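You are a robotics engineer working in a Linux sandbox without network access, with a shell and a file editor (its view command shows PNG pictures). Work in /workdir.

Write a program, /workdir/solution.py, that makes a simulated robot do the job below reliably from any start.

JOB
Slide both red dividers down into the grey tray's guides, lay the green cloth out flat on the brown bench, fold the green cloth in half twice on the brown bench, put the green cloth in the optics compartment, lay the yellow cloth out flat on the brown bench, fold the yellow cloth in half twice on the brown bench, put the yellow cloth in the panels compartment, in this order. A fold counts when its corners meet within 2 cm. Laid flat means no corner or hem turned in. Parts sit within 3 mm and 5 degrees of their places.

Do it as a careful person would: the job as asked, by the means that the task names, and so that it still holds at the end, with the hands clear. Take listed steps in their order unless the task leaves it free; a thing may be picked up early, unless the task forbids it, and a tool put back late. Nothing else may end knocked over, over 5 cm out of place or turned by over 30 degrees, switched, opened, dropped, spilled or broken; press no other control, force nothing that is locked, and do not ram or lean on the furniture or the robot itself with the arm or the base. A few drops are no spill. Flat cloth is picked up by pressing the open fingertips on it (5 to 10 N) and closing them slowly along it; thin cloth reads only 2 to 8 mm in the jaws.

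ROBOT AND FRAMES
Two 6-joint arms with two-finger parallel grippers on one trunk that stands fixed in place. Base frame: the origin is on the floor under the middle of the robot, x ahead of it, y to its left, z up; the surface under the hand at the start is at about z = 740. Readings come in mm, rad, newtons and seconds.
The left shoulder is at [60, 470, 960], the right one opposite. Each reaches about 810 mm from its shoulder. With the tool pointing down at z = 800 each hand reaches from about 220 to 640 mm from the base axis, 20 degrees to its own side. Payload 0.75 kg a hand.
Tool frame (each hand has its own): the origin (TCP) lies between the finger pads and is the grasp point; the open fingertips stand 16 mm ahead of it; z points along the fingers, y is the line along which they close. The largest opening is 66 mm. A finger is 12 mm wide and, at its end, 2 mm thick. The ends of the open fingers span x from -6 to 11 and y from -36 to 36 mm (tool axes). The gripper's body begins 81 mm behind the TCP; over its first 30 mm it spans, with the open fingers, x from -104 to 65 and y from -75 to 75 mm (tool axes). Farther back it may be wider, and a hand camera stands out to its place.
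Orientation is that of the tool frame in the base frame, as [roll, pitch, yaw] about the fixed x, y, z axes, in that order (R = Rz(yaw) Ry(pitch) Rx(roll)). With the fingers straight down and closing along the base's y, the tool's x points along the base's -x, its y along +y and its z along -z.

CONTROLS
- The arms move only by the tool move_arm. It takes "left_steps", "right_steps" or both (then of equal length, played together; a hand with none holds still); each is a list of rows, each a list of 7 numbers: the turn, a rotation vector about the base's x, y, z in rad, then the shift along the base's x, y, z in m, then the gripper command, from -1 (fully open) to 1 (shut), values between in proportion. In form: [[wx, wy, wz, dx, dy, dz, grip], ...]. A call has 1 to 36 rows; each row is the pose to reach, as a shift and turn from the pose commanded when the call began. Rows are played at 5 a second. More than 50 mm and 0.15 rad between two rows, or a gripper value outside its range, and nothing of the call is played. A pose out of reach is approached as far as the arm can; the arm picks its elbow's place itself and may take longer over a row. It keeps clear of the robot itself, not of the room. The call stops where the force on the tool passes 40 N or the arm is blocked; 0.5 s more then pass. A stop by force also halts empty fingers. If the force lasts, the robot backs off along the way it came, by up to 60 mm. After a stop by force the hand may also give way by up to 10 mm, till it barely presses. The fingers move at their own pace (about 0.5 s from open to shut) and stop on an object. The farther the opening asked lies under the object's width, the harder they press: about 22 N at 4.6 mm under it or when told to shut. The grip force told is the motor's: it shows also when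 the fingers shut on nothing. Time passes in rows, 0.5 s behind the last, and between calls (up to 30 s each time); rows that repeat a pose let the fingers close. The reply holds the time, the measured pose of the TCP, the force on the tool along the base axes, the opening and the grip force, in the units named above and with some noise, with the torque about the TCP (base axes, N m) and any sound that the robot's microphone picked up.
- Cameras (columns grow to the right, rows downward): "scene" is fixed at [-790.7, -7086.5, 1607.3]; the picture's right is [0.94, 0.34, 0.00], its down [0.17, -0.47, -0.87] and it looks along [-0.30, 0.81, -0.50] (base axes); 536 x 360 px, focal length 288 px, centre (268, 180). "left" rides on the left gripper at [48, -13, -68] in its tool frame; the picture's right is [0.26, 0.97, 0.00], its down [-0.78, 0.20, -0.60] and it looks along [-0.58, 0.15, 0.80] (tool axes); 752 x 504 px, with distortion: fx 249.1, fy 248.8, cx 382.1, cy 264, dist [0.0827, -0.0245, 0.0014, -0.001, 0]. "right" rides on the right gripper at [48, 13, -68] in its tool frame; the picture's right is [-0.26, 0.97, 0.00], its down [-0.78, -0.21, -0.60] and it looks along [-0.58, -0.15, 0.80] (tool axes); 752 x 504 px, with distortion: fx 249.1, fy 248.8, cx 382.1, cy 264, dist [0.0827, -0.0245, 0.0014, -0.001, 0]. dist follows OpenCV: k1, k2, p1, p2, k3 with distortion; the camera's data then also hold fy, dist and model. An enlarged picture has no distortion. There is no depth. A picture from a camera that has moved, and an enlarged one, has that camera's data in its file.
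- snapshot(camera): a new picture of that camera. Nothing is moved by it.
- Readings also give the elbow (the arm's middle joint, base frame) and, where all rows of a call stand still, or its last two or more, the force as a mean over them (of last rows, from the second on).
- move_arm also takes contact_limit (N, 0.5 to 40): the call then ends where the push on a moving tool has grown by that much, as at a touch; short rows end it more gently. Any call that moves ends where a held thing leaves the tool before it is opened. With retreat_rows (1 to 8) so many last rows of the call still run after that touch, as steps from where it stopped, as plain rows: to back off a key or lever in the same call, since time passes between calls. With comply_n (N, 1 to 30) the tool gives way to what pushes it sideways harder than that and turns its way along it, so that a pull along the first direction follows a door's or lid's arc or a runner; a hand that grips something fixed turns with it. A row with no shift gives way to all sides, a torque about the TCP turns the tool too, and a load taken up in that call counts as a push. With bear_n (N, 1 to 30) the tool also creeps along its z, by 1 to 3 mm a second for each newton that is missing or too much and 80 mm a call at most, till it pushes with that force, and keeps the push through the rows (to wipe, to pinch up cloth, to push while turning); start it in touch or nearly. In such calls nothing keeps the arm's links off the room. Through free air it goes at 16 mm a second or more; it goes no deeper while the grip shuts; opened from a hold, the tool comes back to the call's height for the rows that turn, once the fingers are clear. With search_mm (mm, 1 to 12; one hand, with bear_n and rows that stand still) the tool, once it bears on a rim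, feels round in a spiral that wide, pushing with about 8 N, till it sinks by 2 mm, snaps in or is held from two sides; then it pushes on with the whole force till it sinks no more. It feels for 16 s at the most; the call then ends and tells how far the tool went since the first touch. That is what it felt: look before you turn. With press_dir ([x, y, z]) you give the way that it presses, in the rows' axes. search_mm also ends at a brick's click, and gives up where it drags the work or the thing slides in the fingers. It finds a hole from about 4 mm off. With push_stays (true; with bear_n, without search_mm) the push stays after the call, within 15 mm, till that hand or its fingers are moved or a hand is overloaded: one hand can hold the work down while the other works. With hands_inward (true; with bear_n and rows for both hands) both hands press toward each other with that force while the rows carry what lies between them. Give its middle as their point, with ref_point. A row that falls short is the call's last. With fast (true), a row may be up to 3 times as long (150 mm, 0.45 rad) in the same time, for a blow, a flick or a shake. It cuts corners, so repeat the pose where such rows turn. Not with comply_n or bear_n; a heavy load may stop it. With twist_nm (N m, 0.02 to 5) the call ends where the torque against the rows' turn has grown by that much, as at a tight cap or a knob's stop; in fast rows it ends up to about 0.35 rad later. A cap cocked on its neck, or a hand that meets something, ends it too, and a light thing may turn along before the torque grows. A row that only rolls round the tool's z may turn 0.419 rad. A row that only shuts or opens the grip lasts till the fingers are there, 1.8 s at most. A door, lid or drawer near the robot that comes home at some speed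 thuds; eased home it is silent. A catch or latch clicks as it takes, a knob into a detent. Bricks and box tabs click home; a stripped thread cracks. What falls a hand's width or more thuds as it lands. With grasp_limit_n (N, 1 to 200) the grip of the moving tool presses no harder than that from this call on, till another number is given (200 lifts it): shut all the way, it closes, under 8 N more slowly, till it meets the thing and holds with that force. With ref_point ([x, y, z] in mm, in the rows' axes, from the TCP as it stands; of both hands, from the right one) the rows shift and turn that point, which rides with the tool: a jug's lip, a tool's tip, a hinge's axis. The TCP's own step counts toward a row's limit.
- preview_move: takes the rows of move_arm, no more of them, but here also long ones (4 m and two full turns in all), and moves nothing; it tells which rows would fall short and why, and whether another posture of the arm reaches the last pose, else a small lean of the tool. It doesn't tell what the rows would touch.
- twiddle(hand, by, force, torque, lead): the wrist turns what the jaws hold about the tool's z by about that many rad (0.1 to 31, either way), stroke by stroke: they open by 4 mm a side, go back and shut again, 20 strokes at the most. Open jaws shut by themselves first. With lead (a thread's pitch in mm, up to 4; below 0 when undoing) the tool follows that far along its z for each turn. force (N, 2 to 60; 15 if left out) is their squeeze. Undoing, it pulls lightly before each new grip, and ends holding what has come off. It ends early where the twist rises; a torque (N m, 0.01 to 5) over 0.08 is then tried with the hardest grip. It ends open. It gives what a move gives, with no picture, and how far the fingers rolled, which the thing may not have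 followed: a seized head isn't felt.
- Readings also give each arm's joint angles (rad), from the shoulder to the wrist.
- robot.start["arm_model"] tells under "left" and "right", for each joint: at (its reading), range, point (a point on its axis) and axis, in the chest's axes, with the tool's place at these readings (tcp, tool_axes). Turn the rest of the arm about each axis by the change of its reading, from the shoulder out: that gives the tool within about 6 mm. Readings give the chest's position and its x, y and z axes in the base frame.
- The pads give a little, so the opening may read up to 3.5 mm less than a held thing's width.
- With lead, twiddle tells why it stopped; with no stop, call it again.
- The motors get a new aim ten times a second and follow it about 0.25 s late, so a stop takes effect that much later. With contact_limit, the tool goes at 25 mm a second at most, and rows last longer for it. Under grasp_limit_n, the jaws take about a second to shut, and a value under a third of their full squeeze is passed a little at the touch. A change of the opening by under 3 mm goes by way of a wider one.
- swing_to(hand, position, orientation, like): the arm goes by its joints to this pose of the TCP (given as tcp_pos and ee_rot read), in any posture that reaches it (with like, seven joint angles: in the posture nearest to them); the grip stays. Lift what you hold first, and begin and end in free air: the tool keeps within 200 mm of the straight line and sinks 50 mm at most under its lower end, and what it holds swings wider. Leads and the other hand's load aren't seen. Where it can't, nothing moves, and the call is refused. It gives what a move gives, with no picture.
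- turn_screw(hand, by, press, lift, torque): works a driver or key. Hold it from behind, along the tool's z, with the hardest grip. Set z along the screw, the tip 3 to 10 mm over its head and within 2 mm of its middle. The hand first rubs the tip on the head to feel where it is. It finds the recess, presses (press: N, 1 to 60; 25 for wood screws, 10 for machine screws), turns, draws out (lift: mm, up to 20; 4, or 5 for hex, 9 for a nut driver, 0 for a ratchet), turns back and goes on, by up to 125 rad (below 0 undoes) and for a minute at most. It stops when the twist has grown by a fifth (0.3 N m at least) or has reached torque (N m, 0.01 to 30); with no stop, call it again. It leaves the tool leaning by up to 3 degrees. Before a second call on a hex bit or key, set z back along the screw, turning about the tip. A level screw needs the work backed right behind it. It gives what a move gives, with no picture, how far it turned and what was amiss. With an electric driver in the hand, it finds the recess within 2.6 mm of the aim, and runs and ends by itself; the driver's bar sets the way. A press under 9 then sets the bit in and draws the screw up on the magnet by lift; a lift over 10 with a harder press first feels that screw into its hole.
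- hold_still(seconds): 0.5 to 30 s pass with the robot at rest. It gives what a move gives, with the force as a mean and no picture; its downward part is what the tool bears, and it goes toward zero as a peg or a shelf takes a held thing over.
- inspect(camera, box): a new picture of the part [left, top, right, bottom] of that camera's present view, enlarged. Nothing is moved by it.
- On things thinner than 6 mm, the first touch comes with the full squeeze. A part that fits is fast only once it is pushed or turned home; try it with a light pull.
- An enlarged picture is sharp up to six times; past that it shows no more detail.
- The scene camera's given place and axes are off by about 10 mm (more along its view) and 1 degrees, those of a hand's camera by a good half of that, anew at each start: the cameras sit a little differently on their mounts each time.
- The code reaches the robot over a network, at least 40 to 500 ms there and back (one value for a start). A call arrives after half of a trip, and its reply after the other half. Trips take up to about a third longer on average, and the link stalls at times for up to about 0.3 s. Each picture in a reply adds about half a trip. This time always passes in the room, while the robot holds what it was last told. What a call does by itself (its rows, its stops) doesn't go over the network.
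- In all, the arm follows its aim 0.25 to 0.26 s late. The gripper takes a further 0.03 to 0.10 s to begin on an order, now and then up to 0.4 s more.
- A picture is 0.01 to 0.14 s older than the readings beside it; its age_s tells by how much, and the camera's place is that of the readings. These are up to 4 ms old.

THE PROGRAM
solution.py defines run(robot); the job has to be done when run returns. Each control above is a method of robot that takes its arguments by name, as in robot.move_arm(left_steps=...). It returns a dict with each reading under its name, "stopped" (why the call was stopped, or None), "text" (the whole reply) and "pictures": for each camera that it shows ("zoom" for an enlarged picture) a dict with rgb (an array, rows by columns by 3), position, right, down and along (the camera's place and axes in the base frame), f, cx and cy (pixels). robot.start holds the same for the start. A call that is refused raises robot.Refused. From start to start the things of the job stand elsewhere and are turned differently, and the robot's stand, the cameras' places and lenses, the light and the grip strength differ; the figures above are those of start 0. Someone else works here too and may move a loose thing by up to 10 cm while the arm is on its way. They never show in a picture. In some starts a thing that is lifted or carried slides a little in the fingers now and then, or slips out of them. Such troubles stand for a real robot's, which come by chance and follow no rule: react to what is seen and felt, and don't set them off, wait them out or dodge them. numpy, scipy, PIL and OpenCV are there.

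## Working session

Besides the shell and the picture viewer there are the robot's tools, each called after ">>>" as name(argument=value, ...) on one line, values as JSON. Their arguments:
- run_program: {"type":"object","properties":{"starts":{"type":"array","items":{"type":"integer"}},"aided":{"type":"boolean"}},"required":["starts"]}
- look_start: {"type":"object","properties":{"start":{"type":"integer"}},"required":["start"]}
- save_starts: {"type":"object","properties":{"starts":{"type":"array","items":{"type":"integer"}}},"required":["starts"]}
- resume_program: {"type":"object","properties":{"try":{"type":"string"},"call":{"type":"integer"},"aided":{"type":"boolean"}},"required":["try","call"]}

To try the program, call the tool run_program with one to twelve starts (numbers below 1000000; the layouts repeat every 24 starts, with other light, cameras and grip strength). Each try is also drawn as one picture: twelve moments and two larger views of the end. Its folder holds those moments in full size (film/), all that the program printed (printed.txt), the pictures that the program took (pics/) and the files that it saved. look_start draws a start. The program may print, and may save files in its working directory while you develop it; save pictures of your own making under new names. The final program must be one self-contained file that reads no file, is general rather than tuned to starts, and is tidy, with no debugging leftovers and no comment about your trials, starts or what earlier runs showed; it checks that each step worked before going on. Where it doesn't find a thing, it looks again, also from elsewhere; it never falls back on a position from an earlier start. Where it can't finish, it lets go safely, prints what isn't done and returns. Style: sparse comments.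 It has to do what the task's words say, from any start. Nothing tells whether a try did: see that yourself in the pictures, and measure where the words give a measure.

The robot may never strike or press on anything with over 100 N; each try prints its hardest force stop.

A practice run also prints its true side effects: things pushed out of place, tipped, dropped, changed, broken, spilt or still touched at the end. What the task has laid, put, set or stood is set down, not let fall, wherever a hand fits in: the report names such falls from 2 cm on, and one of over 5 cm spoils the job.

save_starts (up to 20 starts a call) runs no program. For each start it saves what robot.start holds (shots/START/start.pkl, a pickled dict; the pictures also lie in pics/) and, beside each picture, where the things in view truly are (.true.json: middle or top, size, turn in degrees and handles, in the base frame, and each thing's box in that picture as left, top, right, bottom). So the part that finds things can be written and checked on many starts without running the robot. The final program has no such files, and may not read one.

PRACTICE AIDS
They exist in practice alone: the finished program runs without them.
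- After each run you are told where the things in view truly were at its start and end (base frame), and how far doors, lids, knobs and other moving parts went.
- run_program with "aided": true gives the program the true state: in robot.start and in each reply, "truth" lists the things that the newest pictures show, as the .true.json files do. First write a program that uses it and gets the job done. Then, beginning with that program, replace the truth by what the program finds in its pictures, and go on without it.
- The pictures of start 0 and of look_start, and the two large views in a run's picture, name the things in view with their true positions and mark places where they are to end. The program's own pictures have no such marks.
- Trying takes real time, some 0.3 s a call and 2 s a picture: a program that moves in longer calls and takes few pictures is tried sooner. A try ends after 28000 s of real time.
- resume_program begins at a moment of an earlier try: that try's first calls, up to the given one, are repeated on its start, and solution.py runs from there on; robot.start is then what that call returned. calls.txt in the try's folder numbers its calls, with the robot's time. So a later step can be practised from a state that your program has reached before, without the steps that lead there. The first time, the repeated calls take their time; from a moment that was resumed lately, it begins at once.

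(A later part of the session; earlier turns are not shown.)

```bash
cd /workdir; cat src/pa*.py src/pb*.py; cat dev/dbg.py; cat dev/x33.py dev/x34.py
```

```text
MOST_STEPS, MOST_MISSES = 60, 8
END_STEPS, PACK_STEPS = (4.0, 4.0), (2.0, 1.0)


def is_folded(sheet, folds):
    """Whether the silhouette is that of the cloth with its edges meeting, folded once or twice."""
    if abs(sheet.cover * 2 ** folds - 1) > 0.16:
        return False
    corners, sides, gaps = sheet.measures()
    excess = sides - CLOTH_SIDE / np.tile([2, folds], 2)
    trace("folded?", folds, excess.round(), gaps.round(), overshoot(sheet.outline, corners))  #dbg
    return excess.max() < 14 and excess.min() > -16 and gaps.max() < 13 and overshoot(sheet.outline, corners) < 11


class ClothWork(Spreader):
    """Spreads, folds and stows one cloth."""

    def run(self, compartment):
        """Goes on by what each look shows; a fold that fails is begun again from the flat cloth."""
        folds = 0
        for _ in range(MOST_STEPS):
            try:
                sheet = self.look((230, 190, 130)[folds])
                hopeful = self.missed < 2
                if hopeful and folds == 2 and is_folded(sheet, 2):
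                    trace("RES F2", spread_of(self.colour))  #dbg
                    if self.stow(sheet, compartment):
                        return
                    folds = 0
                elif hopeful and folds and is_folded(sheet, 1):
                    trace("RES F1", spread_of(self.colour))  #dbg
                    folds = 2
                    self.second_fold(sheet)
                elif hopeful and self.lies_flat(sheet):
                    trace("RES flat", spread_of(self.colour))  #dbg
                    folds, self.marks, self.best = 1, [], 0.0
                    self.first_fold(sheet)
                else:
                    if folds: trace("RES undone", folds, spread_of(self.colour))  #dbg
                    folds = 0
                    self.spread(sheet)
                self.missed = 0
            except Failure as failure:
                trace_failure(failure)  #dbg
                self.missed += 1
                self.put_down()
                if self.missed >= MOST_MISSES:
                    raise
        raise Failure(f"the {self.colour} cloth doesn't stay folded")

    def turn_over(self, goals, way, lean, floor, corrected):
        """Carries the held edge in an arc, like a page, till the hands are at their goals; lets go there.

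        Past the top of the arc, the function corrected tells how the layer below has moved.
        """
        cell, hands, half = self.cell, self.hands, norm(way) / 2
        starts, outward = {arm: yaw_and_lean(arm.pose[1]) for arm in goals}, unit(way)

        def arc(arm, steps):
            yaw, leaning = starts[arm]
            mirrored = yaw - 2 * wrap(yaw - heading(across(way)), np.pi)
            aside = np.clip(leaning @ across(outward), -0.3, 0.3) * across(outward)
            return [hands.held_pose(arm, raised(goals[arm] - (1 - share) * way, max(height * half, floor)), yaw + share * (mirrored - yaw),
                                    leaning + share * (aside - leaning) - lean * outward * np.interp(share, [0.6, 0.95], [0, 1]), wanted=0.3)
                    for share, height in steps]

        cell.move({arm: arc(arm, [(0.14, 0.4), (0.3, 0.58), (0.5, 0.8), (0.62, 0.68)]) for arm in goals}, step=14, rest=1)
        hands.check_hold(goals)
        goals = corrected()
        paths = {arm: arc(arm, [(0.72, 0.56), (0.875, 0.33), (1, 0)]) for arm in goals}
        cell.move(paths, step=14, rest=1)
        hands.check_hold(goals)
        cell.settle({arm: path[-1] for arm, path in paths.items()}, within=2, tries=1)
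        trace_cloth(self, "turned")  #dbg
        hands.release(goals, outward)
        trace_cloth(self, "released")  #dbg
        hands.smooth_here({arm: goal - 6 * outward for arm, goal in goals.items()}, outward)

    def first_fold(self, sheet):
        """Lays the far hem on the near one."""
        far_left, near_left, near_right, far_right = quadrangle(sheet.outline)
        along = unit(near_left - near_right)
        left, right = self.cell.arms
        ends = (norm(sheet.outline - corner).argmin() for corner in (far_right, far_left))
        self.hands.take(dict(zip((right, left), hem_grips(sheet, *ends))), sheet)
        trace_cloth(self, "took")  #dbg
        corners = {left: near_left, right: near_right}
        goals = {arm: corner - arm.side * CORNER_INSET * along - HEM_OVERHANG * across(along) for arm, corner in corners.items()}

        def corrected():
            fits = {arm: sheet.motion_seen([self.cell.snap(arm)], corner, 60, [8, 8, 0.05]) for arm, corner in corners.items()}
            return {arm: moved(goals[arm]) if misfit < 3 else goals[arm] for arm, (moved, misfit) in fits.items()}

        self.turn_over(goals, across(along) * (CLOTH_SIDE - 2 * HEM_OVERHANG), 0.6, 10, corrected)
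        self.where = (near_left + near_right) / 2 - across(along) * CLOTH_SIDE / 4

    def second_fold(self, sheet):
        """Draws the doubled cloth within the right hand's reach and lays its right end on the left one."""
        cell, (watcher, arm) = self.cell, self.cell.arms
        far_left, near_left, near_right, far_right = quadrangle(sheet.outline)
        end, other_end = (near_right + far_right) / 2, (near_left + far_left) / 2
        outward = unit(end - other_end)
        self.hands.take({arm: scoop(end, outward, END_DEPTH, steps=END_STEPS)}, sheet)
        trace_cloth(self, "took")  #dbg
        goal = other_end + END_OVERHANG * outward
        draw = next(d for d in range(0, 250, 10) if norm(goal + d * outward - arm.shoulder[:2]) < 575
                    or cell.scene.tray.clearance((end + other_end) / 2 + d * outward) < 50) * outward
        cell.move({arm: [(raised(arm.tip, 46), arm.pose[1]), (raised(arm.tip[:2] + draw, 46), arm.pose[1])],
                   watcher: [cell.viewpoint(watcher, raised(other_end + draw), height=300, back=200)]}, step=12, rest=1)
        trace_cloth(self, f"drawn {draw}")  #dbg

        def measured(shift):
            view = cell.snap(watcher, ring(other_end + shift, 120))
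            moved, misfit = sheet.motion_seen([view], other_end, 100, [10, 10, 0.1], shift)
            if misfit > 4:
                raise Failure("the lower half has moved")
            self.where = moved(other_end + outward * CLOTH_SIDE / 4)
            return moved

        moved = measured(draw)
        self.turn_over({arm: moved(goal)}, moved(goal) - moved(end - 20 * outward), 0.0, 13,
                       lambda: {arm: measured(moved(other_end) - other_end)(goal)})

    def stow(self, sheet, compartment):
        """Takes the folded cloth by its last crease and draws it over the tray's rim into the compartment."""
        cell, hands, arm = self.cell, self.hands, self.cell.right
        cell.look_into_tray()
        goal = compartments(cell.scene.tray)[compartment]
        far_left, near_left, near_right, far_right = quadrangle(sheet.outline)
        outward, way = unit(far_right + near_right - far_left - near_left), -cell.scene.tray.R[:2, 1] * np.sign(cell.scene.tray.R[1, 1])
        hands.take({arm: scoop((far_right + near_right) / 2, outward, PACK_DEPTH, vec(1, 0), steps=PACK_STEPS)}, sheet)
        trace_cloth(self, "took")  #dbg
        start, (yaw, lean) = arm.tip[:2], yaw_and_lean(arm.pose[1])
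        length, turned = CLOTH_SIDE / 2 - PACK_OVERHANG, yaw + wrap(heading(way) - heading(outward))
        rim, end = goal - way * TRAY_HALF[1], goal + way * (CLOTH_SIDE / 4 - PACK_OVERHANG)
        path = [(start, 0.5 * length, yaw, lean), (start - outward * 0.15 * length, length, yaw, lean),
                (start - outward * 0.2 * length, length + 25, yaw, lean), (rim - way * 35, length + 25, turned, 0 * way)]
        cell.move({arm: [hands.held_pose(arm, raised(xy, height), *turn) for xy, height, *turn in path]}, step=16, rest=2)
        trace_cloth(self, "hanging")  #dbg
        hands.check_hold([arm])
        path = [(rim - way * 35, length + 14), (rim, length + 8), (rim + way * 45, 85), (rim + way * 90, 48), (end - way * 8, 24), (end, 17)]
        cell.move({arm: [hands.held_pose(arm, raised(xy, height), turned) for xy, height in path]}, step=10, rest=1)
        trace_cloth(self, "laid")  #dbg
        hands.release([arm], way, 0)
        self.where = goal
        return self.lies_stowed(goal)

    def lies_stowed(self, goal):
        cell = self.cell
        sheet = Sheet([cell.look_at_compartment(goal)], self.colour, cell.scene.tray, goal, reach=200, cell=1, height=7)
        trace_sheet(self, sheet)  #dbg
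        trace("RES stow", spread_of(self.colour), I(sheet.centre - goal))  #dbg
        inside = np.abs((sheet.outline - goal) @ cell.scene.tray.R[:2, :2]) < COMPARTMENT_HALF + 3
        return is_folded(sheet, 2) and inside.all()
CLOTHS = (("green", "OPTICS"), ("yellow", "PANELS"))


def lettering(ink):
    """A line of print, cut out and brought to a standard size and contrast."""
    left, top, width, height = cv2.boundingRect((ink > 0.5 * ink.max()).astype(np.uint8))
    line = cv2.resize(ink[top:top + height, left:left + width].astype(np.float32), (96, 20), interpolation=cv2.INTER_AREA)
    line = cv2.GaussianBlur(line, (0, 0), 1.2)
    return (line - line.mean()) / (line.std() + 1e-6)


def label_likeness(view, tray, middle, words):
    """How much the label on a compartment's floor looks like each of the words."""
    offsets = Plan((0, 0), COMPARTMENT_HALF[::-1] - 12, 0.5).xy[..., ::-1] @ tray.R[:2, :2].T
    pixels = view.project(raised(middle + offsets, TRAY_FLOOR - BENCH_Z)).astype(np.float32)
    floor = cv2.remap(view.rgb.mean(2).astype(np.float32), pixels[..., 0], pixels[..., 1], cv2.INTER_LINEAR)
    paper = cv2.morphologyEx(floor, cv2.MORPH_CLOSE, disc(8))
    labels = blobs(shrunk(paper > (np.median(paper) + np.percentile(paper, 98)) / 2, 3), 3000)
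    if not labels:
        return np.zeros(len(words))
    seen = lettering((paper - floor) * labels[0])
    printed = [lettering(cv2.putText(np.zeros((100, 400), np.uint8), word, (10, 70), cv2.FONT_HERSHEY_SIMPLEX, 2, 255, 8))
               for word in words]
    return vec(*(max((seen * line).mean(), (seen[::-1, ::-1] * line).mean()) for line in printed))


def read_labels(cell, words):
    """The index of each word's compartment."""
    for _ in range(3):
        near, far = (label_likeness(cell.look_at_compartment(middle), cell.scene.tray, middle, words)
                     for middle in compartments(cell.scene.tray))
        lead = near[0] + far[1] - near[1] - far[0]
        trace("labels", near, far)  #dbg
        if abs(lead) > 0.15:
            return (0, 1) if lead > 0 else (1, 0)
        cell.look_into_tray()
    raise Failure("the compartments' labels can't be read")


def run(robot):
    cell = Cell(robot)
    left_to_do = ["both dividers into their guides"] + [f"the {colour} cloth into {word}" for colour, word in CLOTHS]
    try:
        views = cell.survey()
        trace_start(robot, cell)  #dbg
        DividerWork(cell, views).run()
        left_to_do.pop(0)
        places = read_labels(cell, [word for _, word in CLOTHS])
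        cell.let_go()
        first, second = (ClothWork(cell, colour, views) for colour, _ in CLOTHS)
        second.make_room(first.where)
        for work, place in zip((first, second), places):
            work.run(place)
            left_to_do.pop(0)
    except (Failure, robot.Refused) as failure:
        trace_failure(failure)  #dbg
        print(f"Not done: {', '.join(left_to_do)} ({failure}).")
    with suppress(Failure, robot.Refused):
        cell.let_go()
import pickle as _pk, time as _tm, os as _os
np.set_printoptions(precision=2, suppress=True, linewidth=200)
_LOG = {"t": 0.0, "n": 0, "t0": _tm.time(), "pics": 0, "out": None, "truth": None}
def trace(*a):
    if _LOG["out"] is None: _LOG["out"] = open(_os.environ.get("TRACE", "out.txt"), "a")
    print(f"[{_LOG['t']:.0f}s c{_LOG['n']} r{_tm.time()-_LOG['t0']:.0f}]", *[round(float(x), 2) if isinstance(x, (float, np.floating)) else x for x in a], file=_LOG["out"], flush=True)
def _rec(*a):
    with open("rec.pkl", "ab") as f: _pk.dump(a, f)
def trace_call(steps, options):
    _rec("call", steps, options)
def trace_reply(m, reply):
    _LOG["t"] = reply["time_s"]; _LOG["n"] += 1
    _rec("reply", {k: v for k, v in reply.items() if k != "pictures"})
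    if reply["stopped"]: trace("STOP", reply["stopped"][:110])
    for line in reply["text"].splitlines():
        if "sound" in line or "heard" in line or "short" in line or "reach" in line: trace("TEXT", line[:200])
def trace_view(view, reply, tag):
    _LOG["n"] += 1; _LOG["pics"] += 1; _LOG["truth"] = reply.get("truth")
    view.id = _LOG["n"]
    _rec("view", _LOG["n"], tag, view.arm.name, dict(K=view.K, dist=view.dist, told=view.told, p=view.p, R=view.R, q=view.arm.q, width=view.width, mount=view.arm.mount), reply.get("truth"))
def truth(name):
    return [t for t in _LOG["truth"] or [] if t["name"] == name]
def trace_image(name, im):
    cv2.imwrite(f"d_{_LOG['n']:04d}_{name}.png", im)
def trace_box(view, *boxes):
    im = view.rgb[..., ::-1].copy()
    for box, col in zip(boxes[::-1], [(0, 255, 0), (255, 200, 0)]):
        c = box.corners()
        for i, j in box.outline(view.p):
            px = view.project(np.linspace(c[i], c[j], 20)); cv2.polylines(im, [np.rint(px * 16).astype(np.int32)], False, col, 1, cv2.LINE_AA, 4)
    cv2.imwrite(f"d_{_LOG['n']:04d}_box.jpg", im)
def true_cloth(colour):
    t = truth(colour + ' cloth')
    return (np.array(t[0]['own_corners']) + _LOG.get('off', 0), t[0]['lies_open'], t[0]['top_z']) if t else None
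def trace_truth(tag, colour):
    t = true_cloth(colour)
    trace(tag, *([(t[0] - [0, 0, 740]).round().astype(int).tolist(), t[1], t[2] - 740] if t else ['no truth']))
def trace_cloth(work, tag):
    if not _LOG.get('aided'): return
    c = work.cell
    arms = [a for a in c.arms if a.opening == 0] or c.arms
    c.snap(arms[0])
    trace_truth(tag + ' ' + ' '.join(f"{a.name[0]}{(a.tip - [0, 0, 740]).round().astype(int).tolist()}w{a.width}" for a in arms), work.colour)
def trace_sheet(work, sh):
    ims = []
    for v in sh.views:
        px = v.project(raised(sh.plan.xy, 2)).astype(np.float32)
        ims.append(cv2.remap(v.rgb[..., ::-1], px[..., 0], px[..., 1], cv2.INTER_LINEAR))
    im = np.max(ims, 0).copy()
    cv2.polylines(im, [np.rint(sh.plan.cells(sh.outline)).astype(np.int32)], True, (255, 255, 255), 1)
    for t in sh.tips()[:7]: cv2.circle(im, tuple(int(x) for x in sh.plan.cells(t.xy)), int(2 + 8 * t.trust), (0, 0, 255), 1)
    t = true_cloth(work.colour)
    if t:
        for p in t[0]: cv2.drawMarker(im, tuple(int(x) for x in sh.plan.cells(p)), (255, 0, 0), cv2.MARKER_CROSS, 7, 1)
    cx, cy = np.clip(sh.plan.cells(sh.centre).astype(int), 150, im.shape[0] - 150)
    cv2.imwrite(f"d_{_LOG['n']:04d}_sheet.jpg", np.rot90(im[cy - 150:cy + 150, cx - 150:cx + 150][::-1], 1))
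    try:
        q = quadrangle(sh.outline)
        trace(f"look {work.colour} area {sh.cover:.3f} sure {sh.sure.mean():.2f} sides", sh.measures()[1].round(), 'gaps', norm(sh.outline[:, None] - q).min(0).round(1), q.round().astype(int).tolist())
    except Exception as e: trace('look', sh.cover, repr(e))
    trace_truth('   truth', work.colour)
def trace_start(robot, c):
    b = [t for t in robot.start.get('truth', []) if t['name'] == 'brown bench']
    _LOG['aided'] = 'truth' in robot.start
    if b: _LOG['off'] = np.r_[c.scene.bench.centre[:2] - b[0]['top'][:2], 0]
    _pk.dump(({a.name: (a.errors, a.mount, a.told_mount) for a in c.arms}, [(b.centre, b.R, b.half) for b in (c.scene.bench, c.scene.tray)], _LOG.get('off')), open('state.pkl', 'wb'))
class _Proxy:
    def __init__(s, robot, start): s.r, s.start = robot, start
    def __getattr__(s, k): return getattr(s.r, k)
def resumed(robot, base):
    st = int(base.split('start')[-1])
    c = Cell(_Proxy(robot, _pk.load(open(f'/workdir/shots/{st}/start.pkl', 'rb'))))
    arms, boxes, _LOG['off'] = _pk.load(open(f'/workdir/runs/{base}/state.pkl', 'rb'))
    _LOG['aided'] = True
    if _LOG['off'] is None: _LOG['off'] = 0
    for a in c.arms:
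        a.errors, a.mount, a.told_mount = arms[a.name]; a.read(robot.start); a.aimed = a.fine_q
        a.opening = 0 if a.width < 14 else a.width
    c.scene = Scene.__new__(Scene); c.scene.bench, c.scene.tray = [Box(*b) for b in boxes]
    _pk.dump((arms, boxes, _LOG['off']), open('state.pkl', 'wb'))
    return c
def next_job():
    L = open('/workdir/dev/queue.txt').read().splitlines()
    open('/workdir/dev/queue.txt', 'w').write('\n'.join(L[1:]))
    return L[0]
def result(*a):
    print(_os.path.basename(_os.getcwd()), *a, file=open('/workdir/dev/results.txt', 'a'), flush=True)

def I(a): return np.rint(a).astype(int).tolist()
def spread_of(colour):
    t = true_cloth(colour)
    if t is None: return 'no truth'
    p = t[0]; d = norm(p[:, None] - p)
    return f"max {d.max():.0f} pairs {np.sort(d[np.triu_indices(4, 1)])[:2].round()} open {t[1]} top {t[2] - 740}"

def trace_failure(f):
    import traceback
    trace("FAIL", f, '<', ' '.join(f"{x.name}" for x in traceback.extract_tb(f.__traceback__)[1:]))
def lay_variant(work, way, far, near): return way

def trace_miss(h, grips):
    for a in grips:
        if not h.holds(a): trace_image('miss', h.cell.snap(a).rgb[..., ::-1])
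def work_on(c, colour, where):
    w = ClothWork.__new__(ClothWork)
    w.cell, w.colour, w.hands, w.edge, w.where, w.marks = c, colour, Hands(c), c.scene.bench.corners()[:, 0].min(), vec(*where), []
    w.random = np.random.default_rng(0); w.best, w.stale, w.missed, w.strokes = 0.0, 0, 0, 0
    return w
def watch(c, arm, target, height=260, back=330):
    pose=c.viewpoint(arm, raised(target, 20), height=height, back=back); old=c.rest_pose
    c.rest_pose=lambda a: pose if a is arm else old(a)
    def shot(tag, where=target, r=110):
        pts=np.vstack([raised(np.array(where)[:2]+r*direction(np.arange(8)*np.pi/4),z) for z in (0,50)])
        trace_image('w'+tag, c.snap(arm, pts).rgb[..., ::-1])
    return shot

def trace_watch(work, tag, r=130):
    if not _LOG.get('watch'): return
    c = work.cell; arm = c.left if c.left.opening else c.right; p = c.other(arm).tip
    pose = c.viewpoint(arm, p - 50 * UP, height=260, back=330)
    c.go({arm: pose}, rest=1)
    trace_image('w' + tag, c.snap(arm, np.vstack([raised(p[:2] + r * direction(np.arange(8) * np.pi / 4), z) for z in (0, p[2] - 740)])).rgb[..., ::-1])

def pairs_of(colour):
    t = true_cloth(colour)
    if t is None: return 'no truth'
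    p = t[0]; o = np.argsort(-p[:, 1]); a, b = (p[sorted(k, key=lambda i: p[i, 2])] for k in (o[:2], o[2:]))
    return f"L{I(a[1] - a[0])} R{I(b[1] - b[0])}"
def ridge_fold(w, sheet, P):
    cell, hands = w.cell, w.hands
    fl, nl, nr, fr = quadrangle(sheet.outline)
    ends = {cell.left: (fl + nl) / 2, cell.right: (fr + nr) / 2}
    along = unit(ends[cell.left] - ends[cell.right])
    grips = {a: Grip(e - a.side * P['inset'] * along, across(along), P['op'], 3.5, facing=-a.side * along) for a, e in ends.items()}
    trace('grips', [I(g.xy) for g in grips.values()])
    hands.take(grips, sheet)
    trace_cloth(w, 'took')
    yaws = {a: -a.side * np.pi / 2 for a in cell.arms}
    y = w.place[1]; x0 = w.place[0] - 131
    mid = (cell.left.tip + cell.right.tip) / 2
    span = norm(cell.left.tip - cell.right.tip); turn = wrap(heading(along) - np.pi / 2)
    hands.move_pair([hands.pair_poses(raised(mid, 60), span, {a: yaws[a] + turn for a in yaws}, turn), hands.pair_poses(raised(mid, 135), span, yaws)], step=16, rest=2)
    trace_cloth(w, 'hanging')
    e = w.edge
    if P['edge']:
        way = [(e - 20, 135, -0.4), (e - 15, 75, -0.5), (e + 40, 45, -0.5), (e + 100, 25, -0.35), (x0 + 90, 16, -0.3), (x0 + 112, 11, -0.3)]
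    else:
        way = [(x0 - 30, 130, -0.3), (x0 - 5, 100, -0.3), (x0 + 50, 50, -0.3), (x0 + 95, 18, -0.3), (x0 + 115, 11, -0.3)]
    hands.move_pair(hands.pair_way(way, y, yaws), step=16, rest=1)
    trace_cloth(w, 'laid')
    hands.release(cell.arms, vec(1, 0), 12)
    w.where = vec(x0 + 65, y)

def corner_fold(w, sheet, P):
    cell, hands = w.cell, w.hands; arm = cell.right
    fl, nl, nr, fr = quadrangle(sheet.outline)
    along = unit(fl - fr); out = -across(along)
    g = Grip((fl + fr) / 2 - P['inset2'] * out, along, P['op2'], 3.5, facing=out)
    trace('grip', I(g.xy))
    hands.take({arm: g})
    trace_cloth(w, 'took')
    yaw, lean = yaw_and_lean(arm.pose[1]); p = arm.tip[:2]; L = P['lean2']
    start = vec(p[0] - 20, w.place[1] + 70)
    cell.move({arm: [hands.held_pose(arm, raised(p - 20 * out, 70), yaw, (lean + L * out) / 2), hands.held_pose(arm, raised(p - 50 * out, 150), yaw, L * out),
                     hands.held_pose(arm, raised(p - 50 * out, 200), yaw, L * out), hands.held_pose(arm, raised(start, 200), 0, (L, 0))],
               cell.left: [cell.viewpoint(cell.left, raised(start, 100), height=220, back=300)]}, step=16, rest=3)
    trace_image('hang', cell.snap(cell.left, np.vstack([ring(start, 110), ring(start, 110) + 220 * UP])).rgb[..., ::-1])
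    trace_cloth(w, 'hanging')
    way = vec(0, -1)
    cell.move({arm: [hands.held_pose(arm, raised(start + way * s, z), 0, (L * k, 0)) for s, z, k in ((0, 180, 1), (25, 150, 1), (90, 80, 0.7), (165, 22, 0.3), (190, 13, 0))]}, step=14, rest=1)
    trace_cloth(w, 'laid')
    hands.release([arm], way, 10)
    w.where = start + way * 110

def run(robot):
    job = next_job(); P = dict(push=7, inset=14, op=44, edge=1, inset2=14, op2=44, lean2=0.6, where=(415, 0), colour='green', f1=1, f2=0); P.update(eval('dict(' + job + ')'))
    globals()['PINCH_PUSH'] = P['push']
    trace(job, _tm.strftime('%T'))
    c = resumed(robot, P['base']); w = work_on(c, P['colour'], P['where'])
    if P['f1']: ridge_fold(w, w.look(), P)
    sheet = w.look(190); trace('RES F1', is_folded(sheet, 1), spread_of(w.colour), pairs_of(w.colour))
    if P['f2']:
        corner_fold(w, sheet, P)
        sheet = w.look(190); trace('RES F2', spread_of(w.colour))
    trace(_tm.strftime('%T'))
def f2_corner(w, sheet, P):
    cell, (watcher, arm) = w.cell, w.cell.arms; hands = w.hands
    fl, nl, nr, fr = quadrangle(sheet.outline)
    outward = unit(nr - nl); near = unit(nr + nl - fr - fl); d = unit(outward + near); d2 = unit(near - outward)
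    grips = {arm: Grip(nr - P['ins'] * d, across(d), P['op'], 3.5)}
    goals = {arm: nl - P['land'] * d2}
    if P['two']:
        g = scoop(fr - 22 * outward, -near, 22, outward, steps=(2., 1.)) if P['two'] == 1 else Grip(fr - 16 * outward + 14 * near, outward, 30, 0.5)
        grips[watcher] = g; goals[watcher] = fl + 16 * outward + 16 * near
    hands.take(grips, sheet)
    trace_cloth(w, 'took')
    if P['two']:
        w.turn_over(goals, nl - nr, 0.0, 13, lambda: goals)
        w.where = (fl + nl) / 2 + 65 * outward; return
    goal = goals[arm]; end, other_end = (nr + fr) / 2, (nl + fl) / 2
    draw = next(d for d in range(0, 250, 10) if norm(goal + d * outward - arm.shoulder[:2]) < 590) * outward
    cell.move({arm: [(raised(arm.tip, 40), arm.pose[1]), (raised(arm.tip[:2] + draw, 40), arm.pose[1])],
               watcher: [cell.viewpoint(watcher, raised(other_end + draw), height=300, back=200)]}, step=12, rest=1)
    trace_cloth(w, f"drawn {draw}")
    def measured(shift):
        view = cell.snap(watcher, ring(other_end + shift, 120))
        moved, misfit = sheet.motion_seen([view], other_end, 100, [10, 10, 0.1], shift)
        w.where = moved(other_end + outward * CLOTH_SIDE / 4)
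        return moved
    moved = measured(draw)
    w.turn_over({arm: moved(goal)}, moved(goal) - moved(nr - P['ins'] * d), 0.0, 13, lambda: {arm: measured(moved(other_end) - other_end)(goal)})

def f2_press(w, sheet, P):
    cell, hands, arm = w.cell, w.hands, w.cell.right
    fl, nl, nr, fr = quadrangle(sheet.outline)
    outward = unit(nr - nl); near = unit(nr + nl - fr - fl)
    for push, op, ins in P['tries']:
        globals()['PINCH_PUSH'] = push
        try: hands.take({arm: Grip((nl + nr) / 2 - ins * near, outward, op, 3.5)})
        except Failure as f: trace_failure(f)
        cell.move({arm: [(raised(arm.tip, 55), arm.pose[1])]}, step=12, rest=1)
        trace_cloth(w, f'RES {push} {op} {ins}')
        cell.move({arm: [(raised(arm.tip, 10), arm.pose[1])]}, step=12, rest=1)
        cell.move({arm: [(raised(arm.tip, 3), arm.pose[1], 10), (raised(arm.tip, 2), arm.pose[1], 60), (raised(arm.tip, 50), arm.pose[1], 60)]}, step=5, rest=1)
        trace_cloth(w, 'back')

def run(robot):
    job = next_job(); P = dict(push=7, ins=15, op=38, land=8, two=0, where=(345, 0), colour='green', kind='corner'); P.update(eval('dict(' + job + ')'))
    globals()['PINCH_PUSH'] = P['push']
    trace(job, _tm.strftime('%T'))
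    c = resumed(robot, P['base']); w = work_on(c, P['colour'], P['where']); w.hands.smooth_here = lambda *a: None
    sheet = w.look(190)
    try: {'corner': f2_corner, 'press': f2_press, 'old': lambda w, s, P: w.second_fold(s)}[P['kind']](w, sheet, P)
    except Failure as f: trace_failure(f); w.put_down()
    sheet = w.look(150); trace('RES F2', is_folded(sheet, 2), spread_of(w.colour), _tm.strftime('%T'))
```

```bash
cd /workdir; cat dev/seg.sh dev/sum.sh dev/sheets.py dev/mont.py; ls runs | tail -20; ls runs/071_start1; cat runs/071_start1/out.txt | cut -c1-250
```

```text
#!/bin/bash
# seg.sh RUN from to [width]
awk -v a=$2 -v b=$3 '{ if (match($0,/ c[0-9]+ /)) n=substr($0,RSTART+2,RLENGTH-3)+0; if (n>=a && n<=b) print }' /workdir/runs/$1/out.txt | sed -e 's/np.float64(\([^)]*\))/\1/g' -e 's/^\[[0-9]*s \(c[0-9]*\) r[0-9]*\]/\1/' -e 's/, /,/g' | cut -c1-${4:-190}
#!/bin/bash
cd /workdir; for r in runs/$1_*; do echo "== $r $(grep -c 'look green' $r/out.txt) $(grep -c 'look yellow' $r/out.txt) $(tail -n 1 $r/out.txt | cut -d']' -f1)"; grep -E "${2:-RES|FAIL|CRASH|Error|Failure}" $r/out.txt | sed -e 's/np.float64(\([^)]*\))/\1/g' -e 's/ r[0-9]*\]/]/' -e 's/, /,/g' | cut -c1-${3:-150}; done
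import sys,glob,cv2,numpy as np,re
# sheets.py cols size run[:from:to] ...
cols,size=int(sys.argv[1]),int(sys.argv[2]); tiles=[]
for a in sys.argv[3:]:
    r,*k=a.split(':'); fs=sorted(glob.glob(f'/workdir/runs/{r}/d_*sheet.jpg'))[slice(*[int(x) if x else None for x in k]) if k else slice(None)]
    log=open(f'/workdir/runs/{r}/out.txt').read().splitlines()
    for f in fs:
        n=int(re.search(r'd_(\d+)',f).group(1)); im=cv2.resize(cv2.imread(f),(size,size),interpolation=cv2.INTER_AREA)
        i=next((i for i,l in enumerate(log) if f' c{n} ' in l and 'look' in l),None); tag=''
        if i is not None:
            m=re.search(r'area (\S+)',log[i]); tag=m.group(1)[1:4] if m else ''
            for l in log[i+1:]:
                if '] look' in l: break
                if '] pair' in l: tag+=' '+'/'.join(x for x in re.findall(r'\], ([\d]+)[.\d]*,',l))
                if '] hang' in l: tag+=' D'
                if 'FAIL' in l: tag+=' X'
        for c,w in (((0,0,0),3),((255,255,255),1)): cv2.putText(im,f'{n} {tag}',(2,12),0,0.42,c,w,cv2.LINE_AA)
        tiles.append(im)
    while len(tiles)%cols: tiles.append(np.zeros((size,size,3),np.uint8))
cv2.imwrite('/tmp/a.png',np.vstack([np.hstack(tiles[i:i+cols]) for i in range(0,len(tiles),cols)]))
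import sys,glob,cv2,numpy as np,os
def mont(files,out='/tmp/a.png',cols=3,w=600):
    ims=[]
    for f in files:
        im=cv2.imread(f); h=int(w*504/752)
        k=min(w/im.shape[1],h/im.shape[0]); im=cv2.resize(im,None,fx=k,fy=k,interpolation=cv2.INTER_AREA)
        c=np.zeros((h,w,3),np.uint8); c[:min(h,im.shape[0]),:min(w,im.shape[1])]=im[:h,:w]
        cv2.putText(c,os.path.basename(f)[:-4],(4,16),0,0.5,(0,0,0),3); cv2.putText(c,os.path.basename(f)[:-4],(4,16),0,0.5,(255,255,255),1); ims.append(c)
    while len(ims)%cols: ims.append(np.zeros_like(ims[0]))
    cv2.imwrite(out,np.vstack([np.hstack(ims[i:i+cols]) for i in range(0,len(ims),cols)]))
if __name__=='__main__':
    cols=int(sys.argv[1]); w=int(sys.argv[2]); mont(sys.argv[3:],cols=cols,w=w)
059_start4
060_start4
061_start4
062_start4
063_start4
064_start0
064_start1
064_start12
064_start2
064_start3
064_start9
065_start12
066_start1
067_start3
068_start12
069_start1
070_start3
071_start1
072_start1
073_start1
calls.txt
d_0003_sheet.jpg
d_0023_sheet.jpg
film
film.png
out.txt
pics
printed.txt
rec.pkl
solution.py
state.pkl
[0s c0 r67] base='064_start1' 04:13:17
[450s c3 r70] look green area 0.507 sure 1.00 sides [128. 266. 130. 264.] gaps [0.8 6.5 3.4 2.7] [[403, 131], [274, 130], [274, -135], [404, -133]]
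[450s c3 r70]    truth [[277, -138, 1], [281, -131, 9], [280, 127, 9], [275, 124, 2]] 0.48 11.0
[454s c5 r74] motion [-1.17  0.03] 0.28 0.42 46
[466s c8 r102] closed [([1.3, -1.7, 4.3], 1.8)]
[467s c9 r106] took [('r', 1.8, 45, 0.3)]
[467s c10 r107] took r[284, -125, 18]w1.8 [[276, -134, 25], [288, -122, 32], [274, 117, 8], [270, 113, 1]] 0.48 35.0
[472s c12 r122] drawn [  0.03 -50.  ] r[283, -173, 41]w1.8 [[276, -182, 48], [287, -171, 55], [261, 68, 8], [257, 64, 1]] 0.46 58.0
[472s c13 r123] motion [-19.43 -53.61] 6.57 0.51 204
[476s c15 r135] motion [-19.38 -53.66] 7.02 0.45 203
[480s c17 r144] turned r[263, 63, 14]w1.8 [[253, 67, 20], [265, 60, 27], [260, 70, 6], [257, 65, 1]] 0.24 54.0
[484s c20 r150] released l[257, 196, 245]w66.0 r[259, 93, 75]w20.0 [[261, 73, 24], [271, 72, 24], [260, 70, 6], [257, 65, 1]] 0.24 51.0
[488s c23 r154] look green area 0.227 sure 1.00 sides [128. 117. 132. 117.] gaps [1.1 5.8 1.3 2. ] [[384, 85], [257, 73], [267, -44], [398, -32]]
[488s c23 r154]    truth [[261, 73, 24], [271, 72, 24], [260, 70, 6], [257, 65, 1]] 0.24 51.0
[488s c23 r154] folded? 2 [ -3. -14.   1. -14.] [1. 6. 1. 2.] 2.19
[488s c23 r154] RES F2 True max 28 pairs [ 8. 10.] open 0.24 top 51.0 04:14:44
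```

```bash
cd /workdir; ls runs/071_start1/pics runs/071_start1/film | head -50; python3 dev/mont.py 2 700 $(ls runs/071_start1/pics/*.png | tail -4)
```

```text
runs/071_start1/film:
00_409s.png
01_409s.png
02_433s.png
03_433s.png
04_433s.png
05_457s.png
06_457s.png
07_481s.png
08_481s.png
09_481s.png
10_489s.png
11_489s.png

runs/071_start1/pics:
277_zoom.json
277_zoom.png
279_zoom.json
279_zoom.png
280_zoom.json
280_zoom.png
282_right.json
282_right.png
288_right.json
288_right.png
290_right.json
290_right.png
291_zoom.json
291_zoom.png
293_zoom.json
293_zoom.png
295_right.json
295_right.png
299_left.json
299_left.png
301_zoom.json
301_zoom.png
302_zoom.json
302_zoom.png
```

View /tmp/a.png

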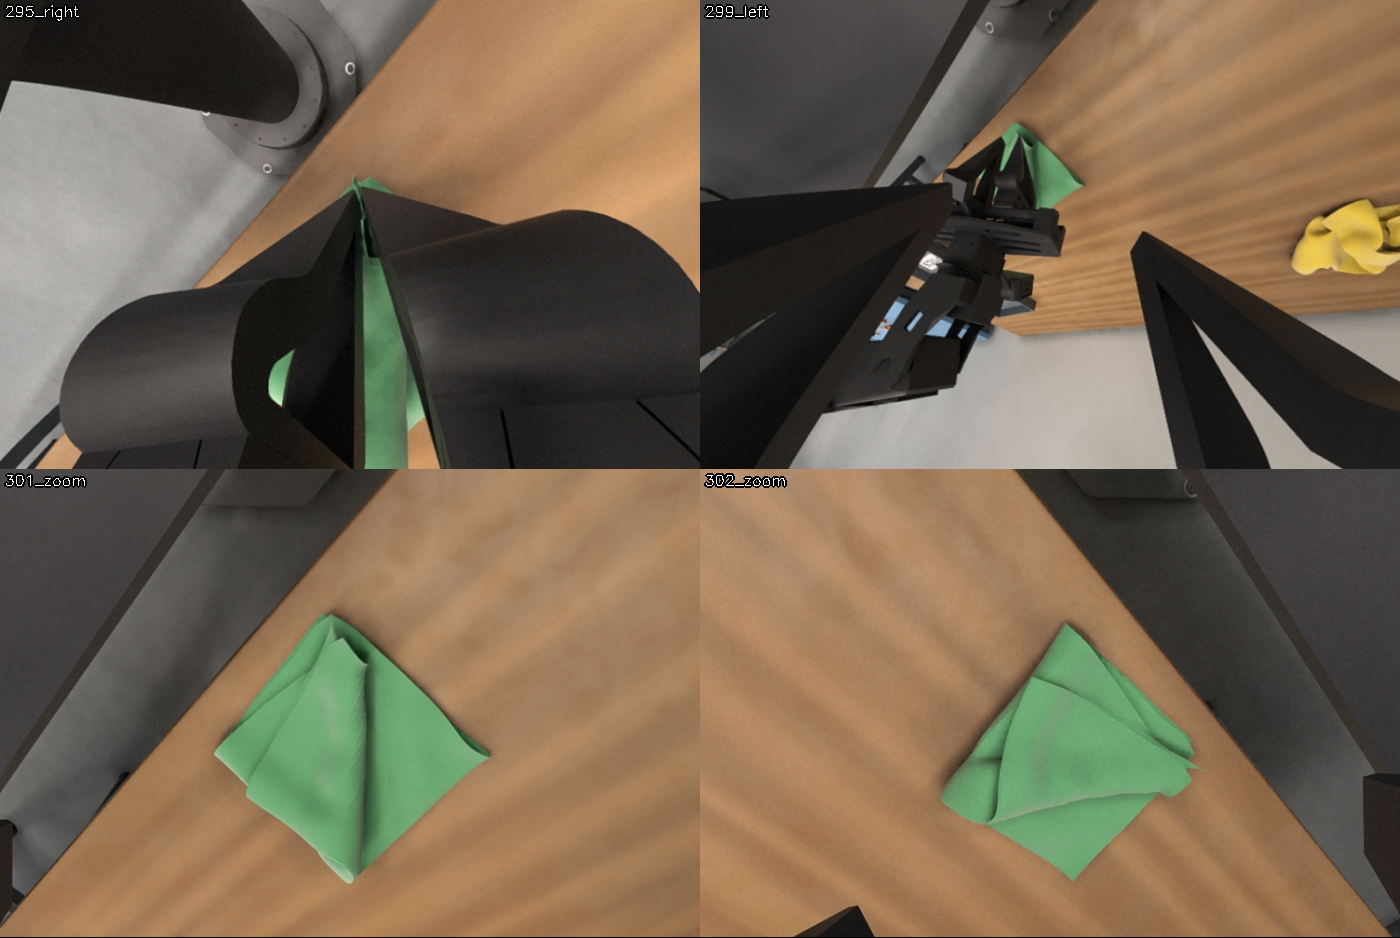

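```bash
cd /workdir; tail -30 dev/results.txt | cut -c1-200
```

```text
019_start0 inside=22,opening=28 | w [0.0, 1.9] pinch shift near [[5, 3], [5, -11]] held-hand [[159, -159, 5], [1, -12, -4]] near shift [[24, 6], [-18, -4]] top-hand [[162, -158, 10], [12, -15, 11]] to
020_start0 inside=22,opening=28 MISS [0.0, 1.9] None
021_start0 inside=27,opening=40 | w [2.2, 1.9] pinch shift near [[9, 1], [13, -10]] held-hand [[15, 9, -2], [1, -13, -3]] near shift [[0, -3], [9, -10]] top-hand [[15, 4, 14], [26, -14, 7]] top-low [[
022_start0 inside=22,opening=28,bear=7 MISS [0.0, 1.9] None
023_start0 inside=15,opening=20,aside=10 MISS [0.0, 0.0] None
024_start0 inside=8,opening=24,aside=10,tilt=0.06 MISS [1.5, 0.0] None
025_start0 inside=9,aside=9,slant=0.785,opening=34,turn=-1.57,mirror=0.8 MISS [0.7, 1.5] None
026_start0 opening=50 MISS the way is out of the left arm's reach [1.9, 1.9] None
027_start0 opening=50 | F1 [[-4, -25, 13], [35, -24, 17]] [133, 264, 106, 273] 0.47 23.0 | F2 [[64, -41, 7], [-56, 113, -2], [-50, -30, -2], [41, -41, -3]] [124, 136, 128, 217] 0.29 52.0
028_start0 L=dict(at=0.6,inside=14,opening=44,tilt=0.05,follow=1),R=dict(at=0.5,inside=14,opening=44,tilt=0.05,follow=0) | w [1.9, 2.6] moved [[0, 21, 46], [-6, -36, 43], [2, -37, 58], [-12, -9, 2]] N
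029_start0 L=dict(at='corner',inside=26,opening=44,slant=0),R=dict(at='foldcorner',inside=18,opening=44,slant=0) | w [2.2, 0.0] moved [[1, 14, -15], [-2, 9, 35], [-2, -7, 54], [-5, 17, 0]] None
030_start0 push=14,L=dict(at=0.6,inside=16,opening=50,slant=0),R=dict(at='fold',inside=10,opening=50,slant=0) | w [3.3, 1.9] moved [[-41, 2, -17], [-27, -1, 16], [-50, -5, 15], [-20, 6, 0]] None
031_start0 d1=24 FAIL the hands would meet
032_start0 aside=22 | F1 [[25, -6, -6], [17, 4, 3]] [145, 251, 135, 271] 0.52 17.0 FAIL the cloth is out of the right hand's reach
```

```bash
cd /workdir; for f in dev/x1[0-9].py dev/x2[0-9].py dev/x3[01].py; do echo "## $f: $(grep -E "P ?= ?dict|def [a-z_0-9]+" $f | cut -c1-200 | tr '\n' ' ')"; done; cat dev/x27.py
```

```text
## dev/x10.py: def run(robot): 
## dev/x11.py: def run(robot): 
## dev/x12.py: def run(robot): 
## dev/x13.py: def run(robot): 
## dev/x14.py: def corners_now(c): def run(robot): 
## dev/x15.py: def run(robot): 
## dev/x16.py: def run(robot): 
## dev/x17.py: def corners_now(c): def run(robot):     def hang(tag):     def laid(tag,low):     def jerk(n,lo=275,hi=410):     def shake(n,amp): 
## dev/x18.py: def corners_now(c): def run(robot):     def rows(way): h.move_pair([P(*x) for x in way],step=148,turn=.44,fast=True)     def line(a,b,n): return [tuple(np.array(a)+(np.array(b)-a)*(i+1)/n) for i in range(n)] 
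## dev/x19.py: def run(robot):     def release(*a): 
## dev/x20.py: def run(robot): 
## dev/x21.py: def now(c): def run(robot):     def go(shift,opening,step,rest=0):     def old(): yield go(9*out+2*UP,20,3.5,1); yield go(20*out+12*UP,20,11); yield go(48*UP,20,11)     def up(): yield go(0*out+2*UP,30,3.5,2); yield go(60*UP,30,8)     def back(): yield go(5*out+2*UP,24,3.5,2); yield go(12*out+40*UP,24,8); yield go(30*UP,24,11)     def wipe(): yield go(-4*out,24,3.5,2); yield go(42*out-3*UP,24,6); yield go(50*UP,24,11) 
## dev/x22.py: def run(robot):     def log(tag):     def split(tracks,**o): 
## dev/x23.py: def now(c): def tilt_turn(outward, step, opening): def run(robot):     def counted(poses,*a): 
## dev/x24.py: def now(c): def run(robot):     def take(far):         def state(): 
## dev/x25.py: def now(c): def side(c,tag): def run(robot): 
## dev/x26.py: def run(robot): 
## dev/x27.py: def now(c,colour): def scoop_trials(c,w,k0,n): def run(robot): 
## dev/x28.py: def run(robot): 
## dev/x29.py: def run(robot): 
## dev/x30.py: def run(robot): 
## dev/x31.py: def run(robot):     def prev(goals): 
MOST_LAYS=12
def now(c,colour):
    c.snap(c.left); t=true_cloth(colour); return t[0]-[0,0,740]
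def scoop_trials(c,w,k0,n):
    h=w.hands; V=[(30,(1.7,.6)),(30,(2.5,1.)),(36,(4,4)),(30,(1.,2.5)),(26,(4,4))]
    for k in range(n):
        d,st=V[(k0+k)%5]; arm=c.arms[k%2]; sheet=w.look(190); fl,nl,nr,fr=quadrangle(sheet.outline)
        n_,f_=(nl,fl) if arm is c.left else (nr,fr); out=unit(nl+fl-nr-fr)*arm.side; share=(.5,.38,.62)[k//2%3]
        edge,_=sheet.edge(norm(sheet.outline-(n_+share*(f_-n_))).argmin())
        t0=true_cloth(w.colour)[0]-[0,0,740]; two=np.argsort(norm(t0[:,:2]-n_))[:2]
        if norm(t0[two[0]]-t0[two[1]])>45: trace('RES strip spoiled'); return
        tries=[]; pinch=h.pinch; h.pinch=lambda *a:(tries.append(1),pinch(*a))
        try: h.take({arm:scoop(edge,out,d,steps=st)},sheet)
        except Failure as f: trace('RES scoop',d,st,'failed',f); w.put_down(); continue
        finally: h.pinch=pinch
        p0,R=arm.pose
        c.move({arm:[(raised(p0[:2]-12*out,45),R),(raised(p0[:2]-40*out,75),R)]},step=14,rest=1)
        trace_image(f'up{k}',c.snap(arm).rgb[...,::-1]); t=true_cloth(w.colour)[0]-[0,0,740]
        trace('RES scoop',k,arm.name[0],d,st,len(tries),'z',I(t[two,2]),'dist',I(norm(t[two]-(arm.tip-[0,0,740]))-norm(t0[two,:2]-edge)),'apart',I(norm(t0[two[0]]-t0[two[1]])),I(norm(t[two[0]]-t[two[1]])))
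        c.move({arm:[(raised(p0[:2]-5*out,45),R),(raised(edge-12*out,11),R)]},step=12,rest=1)
        h.release([arm],out); h.smooth({arm:edge-24*out},out)
def run(robot):
    c=Cell(robot); views=c.survey(); trace_start(robot,c)
    views=[views[i] for i in (0,1,8,9,14,15,16,17)]
    DividerWork(c,views).run()
    c.let_go()
    g,y=ClothWork(c,'green',views),ClothWork(c,'yellow',views)
    y.make_room(g.where)
    w=g
    sheet=w.spread(); trace('RES flat',spread_of(w.colour))
    w.first_fold(sheet); sheet=w.look(190); trace('RES F1',spread_of(w.colour))
    scoop_trials(c,w,int(_os.getcwd().split('start')[-1]),10)
```

```bash
cd /workdir; grep -H "RES scoop" runs/*/out.txt | sed -e 's/runs\///; s/\/out.txt:\[[^]]*\]//; s/, /,/g' | cut -c1-130 | sort -k6,6 -k7,7 | head -70; python3 -c "import mujoco" 2>&1 | tail -1
```

```text
(no output)
```

```bash
cd /workdir; for r in 068_start12 069_start1 070_start3 072_start1 073_start1; do echo "== $r"; dev/seg.sh $r 0 100 170; done
```

```text
== 068_start12
c0 base='064_start12',op=28,push=10 04:05:59
c3 look green area 1.015 sure 1.00 sides [260. 264. 262. 265.] gaps [1.8 2.7 6.5 4.3] [[560,98],[301,121],[282,-143],[543,-166]]
c3    truth [[540,-168,1],[280,-140,14],[299,118,1],[560,95,1]] 1.0 14.0
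c3 grips [[430,96],[414,-140]]
c5 motion [-0.74  1.24] -0.29 0.49 59
c6 motion [-0.17 -2.45] 0.46 0.51 60
c11 closed [([-1.7,-1.5,2.8],6.6),([-1.1,0.8,2.9],0.0)]
c12 took [('l',2.4,-93,0.3),('r',0.0,86,0.3)]
c14 motion [-0.88  7.28] 0.47 0.68 71
c18 closed [([1.2,0.3,2.7],1.8)]
c19 took [('r',1.8,86,0.3)]
c20 took l[428,96,23]w2.4 r[411,-134,15]w1.8 [[522,-163,1],[298,-133,11],[328,126,1],[529,102,1]] 0.84 35.0
c22 hanging l[419,97,136]w2.4 r[421,-133,136]w1.8 [[421,-152,20],[406,-144,20],[424,114,30],[444,105,34]] 0.14 146.0
c24 laid l[394,115,15]w2.4 r[392,-116,13]w1.8 [[275,-128,7],[276,-119,11],[297,140,2],[303,136,1]] 0.45 28.0
c29 look green area 0.505 sure 1.00 sides [130. 271. 132. 259.] gaps [ 7.4  4.8  7.2 12. ] [[425,127],[296,145],[273,-125],[404,-130]]
c29    truth [[274,-127,8],[275,-117,11],[297,140,2],[303,136,1]] 0.49 22.0
c29 folded? 1 [-1.  9.  1. -3.] [ 7.  5.  7. 12.] 2.05
c29 RES F1 True max 268 pairs [ 7. 10.] open 0.49 top 22.0 L[-6,4,1] R[1,10,3]
c29 04:07:15
== 069_start1
c0 base='064_start1',op=28,push=10 04:07:42
c3 look green area 0.981 sure 1.00 sides [255. 263. 260. 257.] gaps [3.4 6.4 7.  3.7] [[541,128],[287,150],[273,-112],[533,-129]]
c3    truth [[530,-126,17],[279,-111,9],[290,146,7],[541,125,1]] 0.96 17.0
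c3 grips [[413,125],[404,-107]]
c5 motion [0.08 1.03] -0.66 0.39 60
c6 motion [-0.56 -1.1 ] 0.09 0.73 58
c10 STOP stopped in row 2 (left hand): the held thing left the tool; the commanded pose is now the measured one
c11 closed [([-0.9,-0.7,3.1],7.8),([1.6,0.2,3.7],4.8)]
c12 took [('l',1.8,-92,0.3),('r',1.6,87,0.3)]
c13 took l[411,129,17]w1.8 r[402,-109,16]w1.6 [[511,-130,11],[290,-117,8],[299,143,6],[519,127,1]] 0.87 22.0
c15 hanging l[405,130,134]w1.8 r[405,-107,134]w1.6 [[433,-126,20],[410,-119,18],[407,140,14],[412,132,13]] 0.12 141.0
c17 laid l[393,117,16]w1.8 r[393,-120,16]w1.6 [[277,-138,1],[281,-132,9],[280,128,9],[275,124,2]] 0.47 23.0
c22 look green area 0.507 sure 1.00 sides [128. 266. 130. 264.] gaps [0.7 6.6 3.6 2.3] [[403,131],[274,131],[274,-135],[404,-133]]
c22    truth [[277,-138,1],[281,-131,9],[280,127,9],[275,124,2]] 0.48 11.0
c22 folded? 1 [-3.  4. -1.  2.] [1. 7. 4. 2.] 4.18
c22 RES F1 True max 265 pairs [ 9. 11.] open 0.48 top 11.0 L[5,3,7] R[4,7,8]
c22 04:09:04
== 070_start3
c0 base='064_start3',op=28,push=10 04:09:31
c3 look green area 1.011 sure 1.00 sides [264. 265. 262. 258.] gaps [0.9 5.8 7.6 4.2] [[548,118],[284,130],[290,-135],[551,-140]]
c3    truth [[549,-142,1],[289,-129,13],[286,127,8],[547,120,1]] 0.99 13.0
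c3 grips [[416,110],[420,-123]]
c5 motion [-1.09  2.34] 0.31 0.64 54
c6 motion [-0.21 -1.71] -0.05 0.31 70
c11 closed [([-1.2,-0.3,2.6],6.5),([0.3,-1.0,2.7],0.0)]
c12 took [('l',5.6,-88,0.3),('r',0.0,91,0.3)]
c14 motion [-0.83  6.69] -0.81 0.63 67
c18 closed [([-0.2,-2.0,2.9],1.6)]
c19 took [('r',1.6,91,0.3)]
c20 took l[412,114,18]w5.6 r[419,-119,17]w1.6 [[532,-137,1],[311,-127,12],[300,129,6],[520,129,1]] 0.86 31.0
c22 hanging l[414,113,132]w1.8 r[417,-117,135]w1.6 [[422,-139,17],[376,-121,33],[362,133,41],[421,123,14]] 0.19 146.0
c24 laid l[392,116,16]w1.8 r[392,-115,14]w1.6 [[281,-137,5],[282,-119,13],[282,139,2],[276,127,4]] 0.49 26.0
c29 look green area 0.518 sure 1.00 sides [131. 276. 133. 258.] gaps [ 2.2  9.3  4.2 10.8] [[406,131],[275,142],[279,-134],[412,-128]]
c29    truth [[281,-136,5],[282,-118,13],[281,138,2],[276,127,4]] 0.51 19.0
c29 folded? 1 [ 0. 14.  2. -4.] [ 2.  9.  4. 11.] 3.13
c29 RES F1 False max 274 pairs [12. 20.] open 0.51 top 19.0 L[-5,-11,2] R[1,18,8]
c29 04:11:03
== 072_start1
c0 base='064_start1',two=1 04:15:09
c3 look green area 0.507 sure 1.00 sides [128. 266. 130. 264.] gaps [1.1 6.5 3.5 2. ] [[403,130],[275,130],[274,-136],[404,-133]]
c3    truth [[277,-138,1],[281,-131,9],[280,127,9],[275,124,2]] 0.48 11.0
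c3 FAIL the cloth is out of reach < f2_corner take
c7 look green area 0.506 sure 1.00 sides [128. 265. 130. 264.] gaps [1.1 6.4 3.2 2.2] [[403,131],[275,130],[275,-135],[405,-133]]
c7    truth [[277,-138,1],[281,-131,9],[280,127,9],[275,124,2]] 0.48 11.0
c7 RES F2 False max 265 pairs [ 9. 11.] open 0.48 top 11.0 04:15:16
== 073_start1
c0 base='064_start1',kind='press',tries=[(20,30,6),(12,30,2)] 04:15:39
c3 look green area 0.507 sure 1.00 sides [128. 266. 130. 264.] gaps [1.1 6.5 3.5 2. ] [[403,130],[275,130],[274,-136],[404,-133]]
c3    truth [[277,-138,1],[281,-131,9],[280,127,9],[275,124,2]] 0.48 11.0
c9 closed [([1.0,3.7,4.9],4.4)]
c10 STOP stopped in row 4 (right hand): the held thing left the tool; the commanded pose is now the measured one
c11 took [('r',0.0,0,0.3)]
c16 STOP stopped in row 3 (right hand): the held thing left the tool; the commanded pose is now the measured one
c17 closed [([1.2,1.0,4.7],7.1)]
c18 took [('r',1.6,0,0.3)]
c20 RES 20 30 6 r[280,-5,56]w1.6 [[270,-131,1],[263,-96,9],[236,88,1],[266,119,3]] 0.48 64.0
c23 back l[326,331,242]w66.0 r[280,-7,46]w60.0 [[265,-119,1],[265,-92,9],[255,121,7],[284,140,4]] 0.49 22.0
c27 closed [([-0.3,3.3,4.9],2.3)]
c28 took [('r',2.1,0,0.3)]
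c30 RES 12 30 2 r[273,-7,56]w2.3 [[265,-123,1],[264,-92,8],[224,84,0],[271,130,3]] 0.48 64.0
c33 back l[331,330,241]w66.0 r[275,-8,45]w60.0 [[259,-111,1],[263,-86,8],[233,110,6],[283,149,3]] 0.49 25.0
c36 look green area 0.505 sure 0.97 sides [149. 242. 127. 272.] gaps [ 9.2 16.4  0.3 10.1] [[381,153],[233,130],[271,-109],[398,-118]]
c36    truth [[259,-111,1],[263,-86,8],[233,110,6],[283,149,3]] 0.49 25.0
c36 RES F2 False max 261 pairs [26. 63.] open 0.49 top 25.0 04:17:32
```

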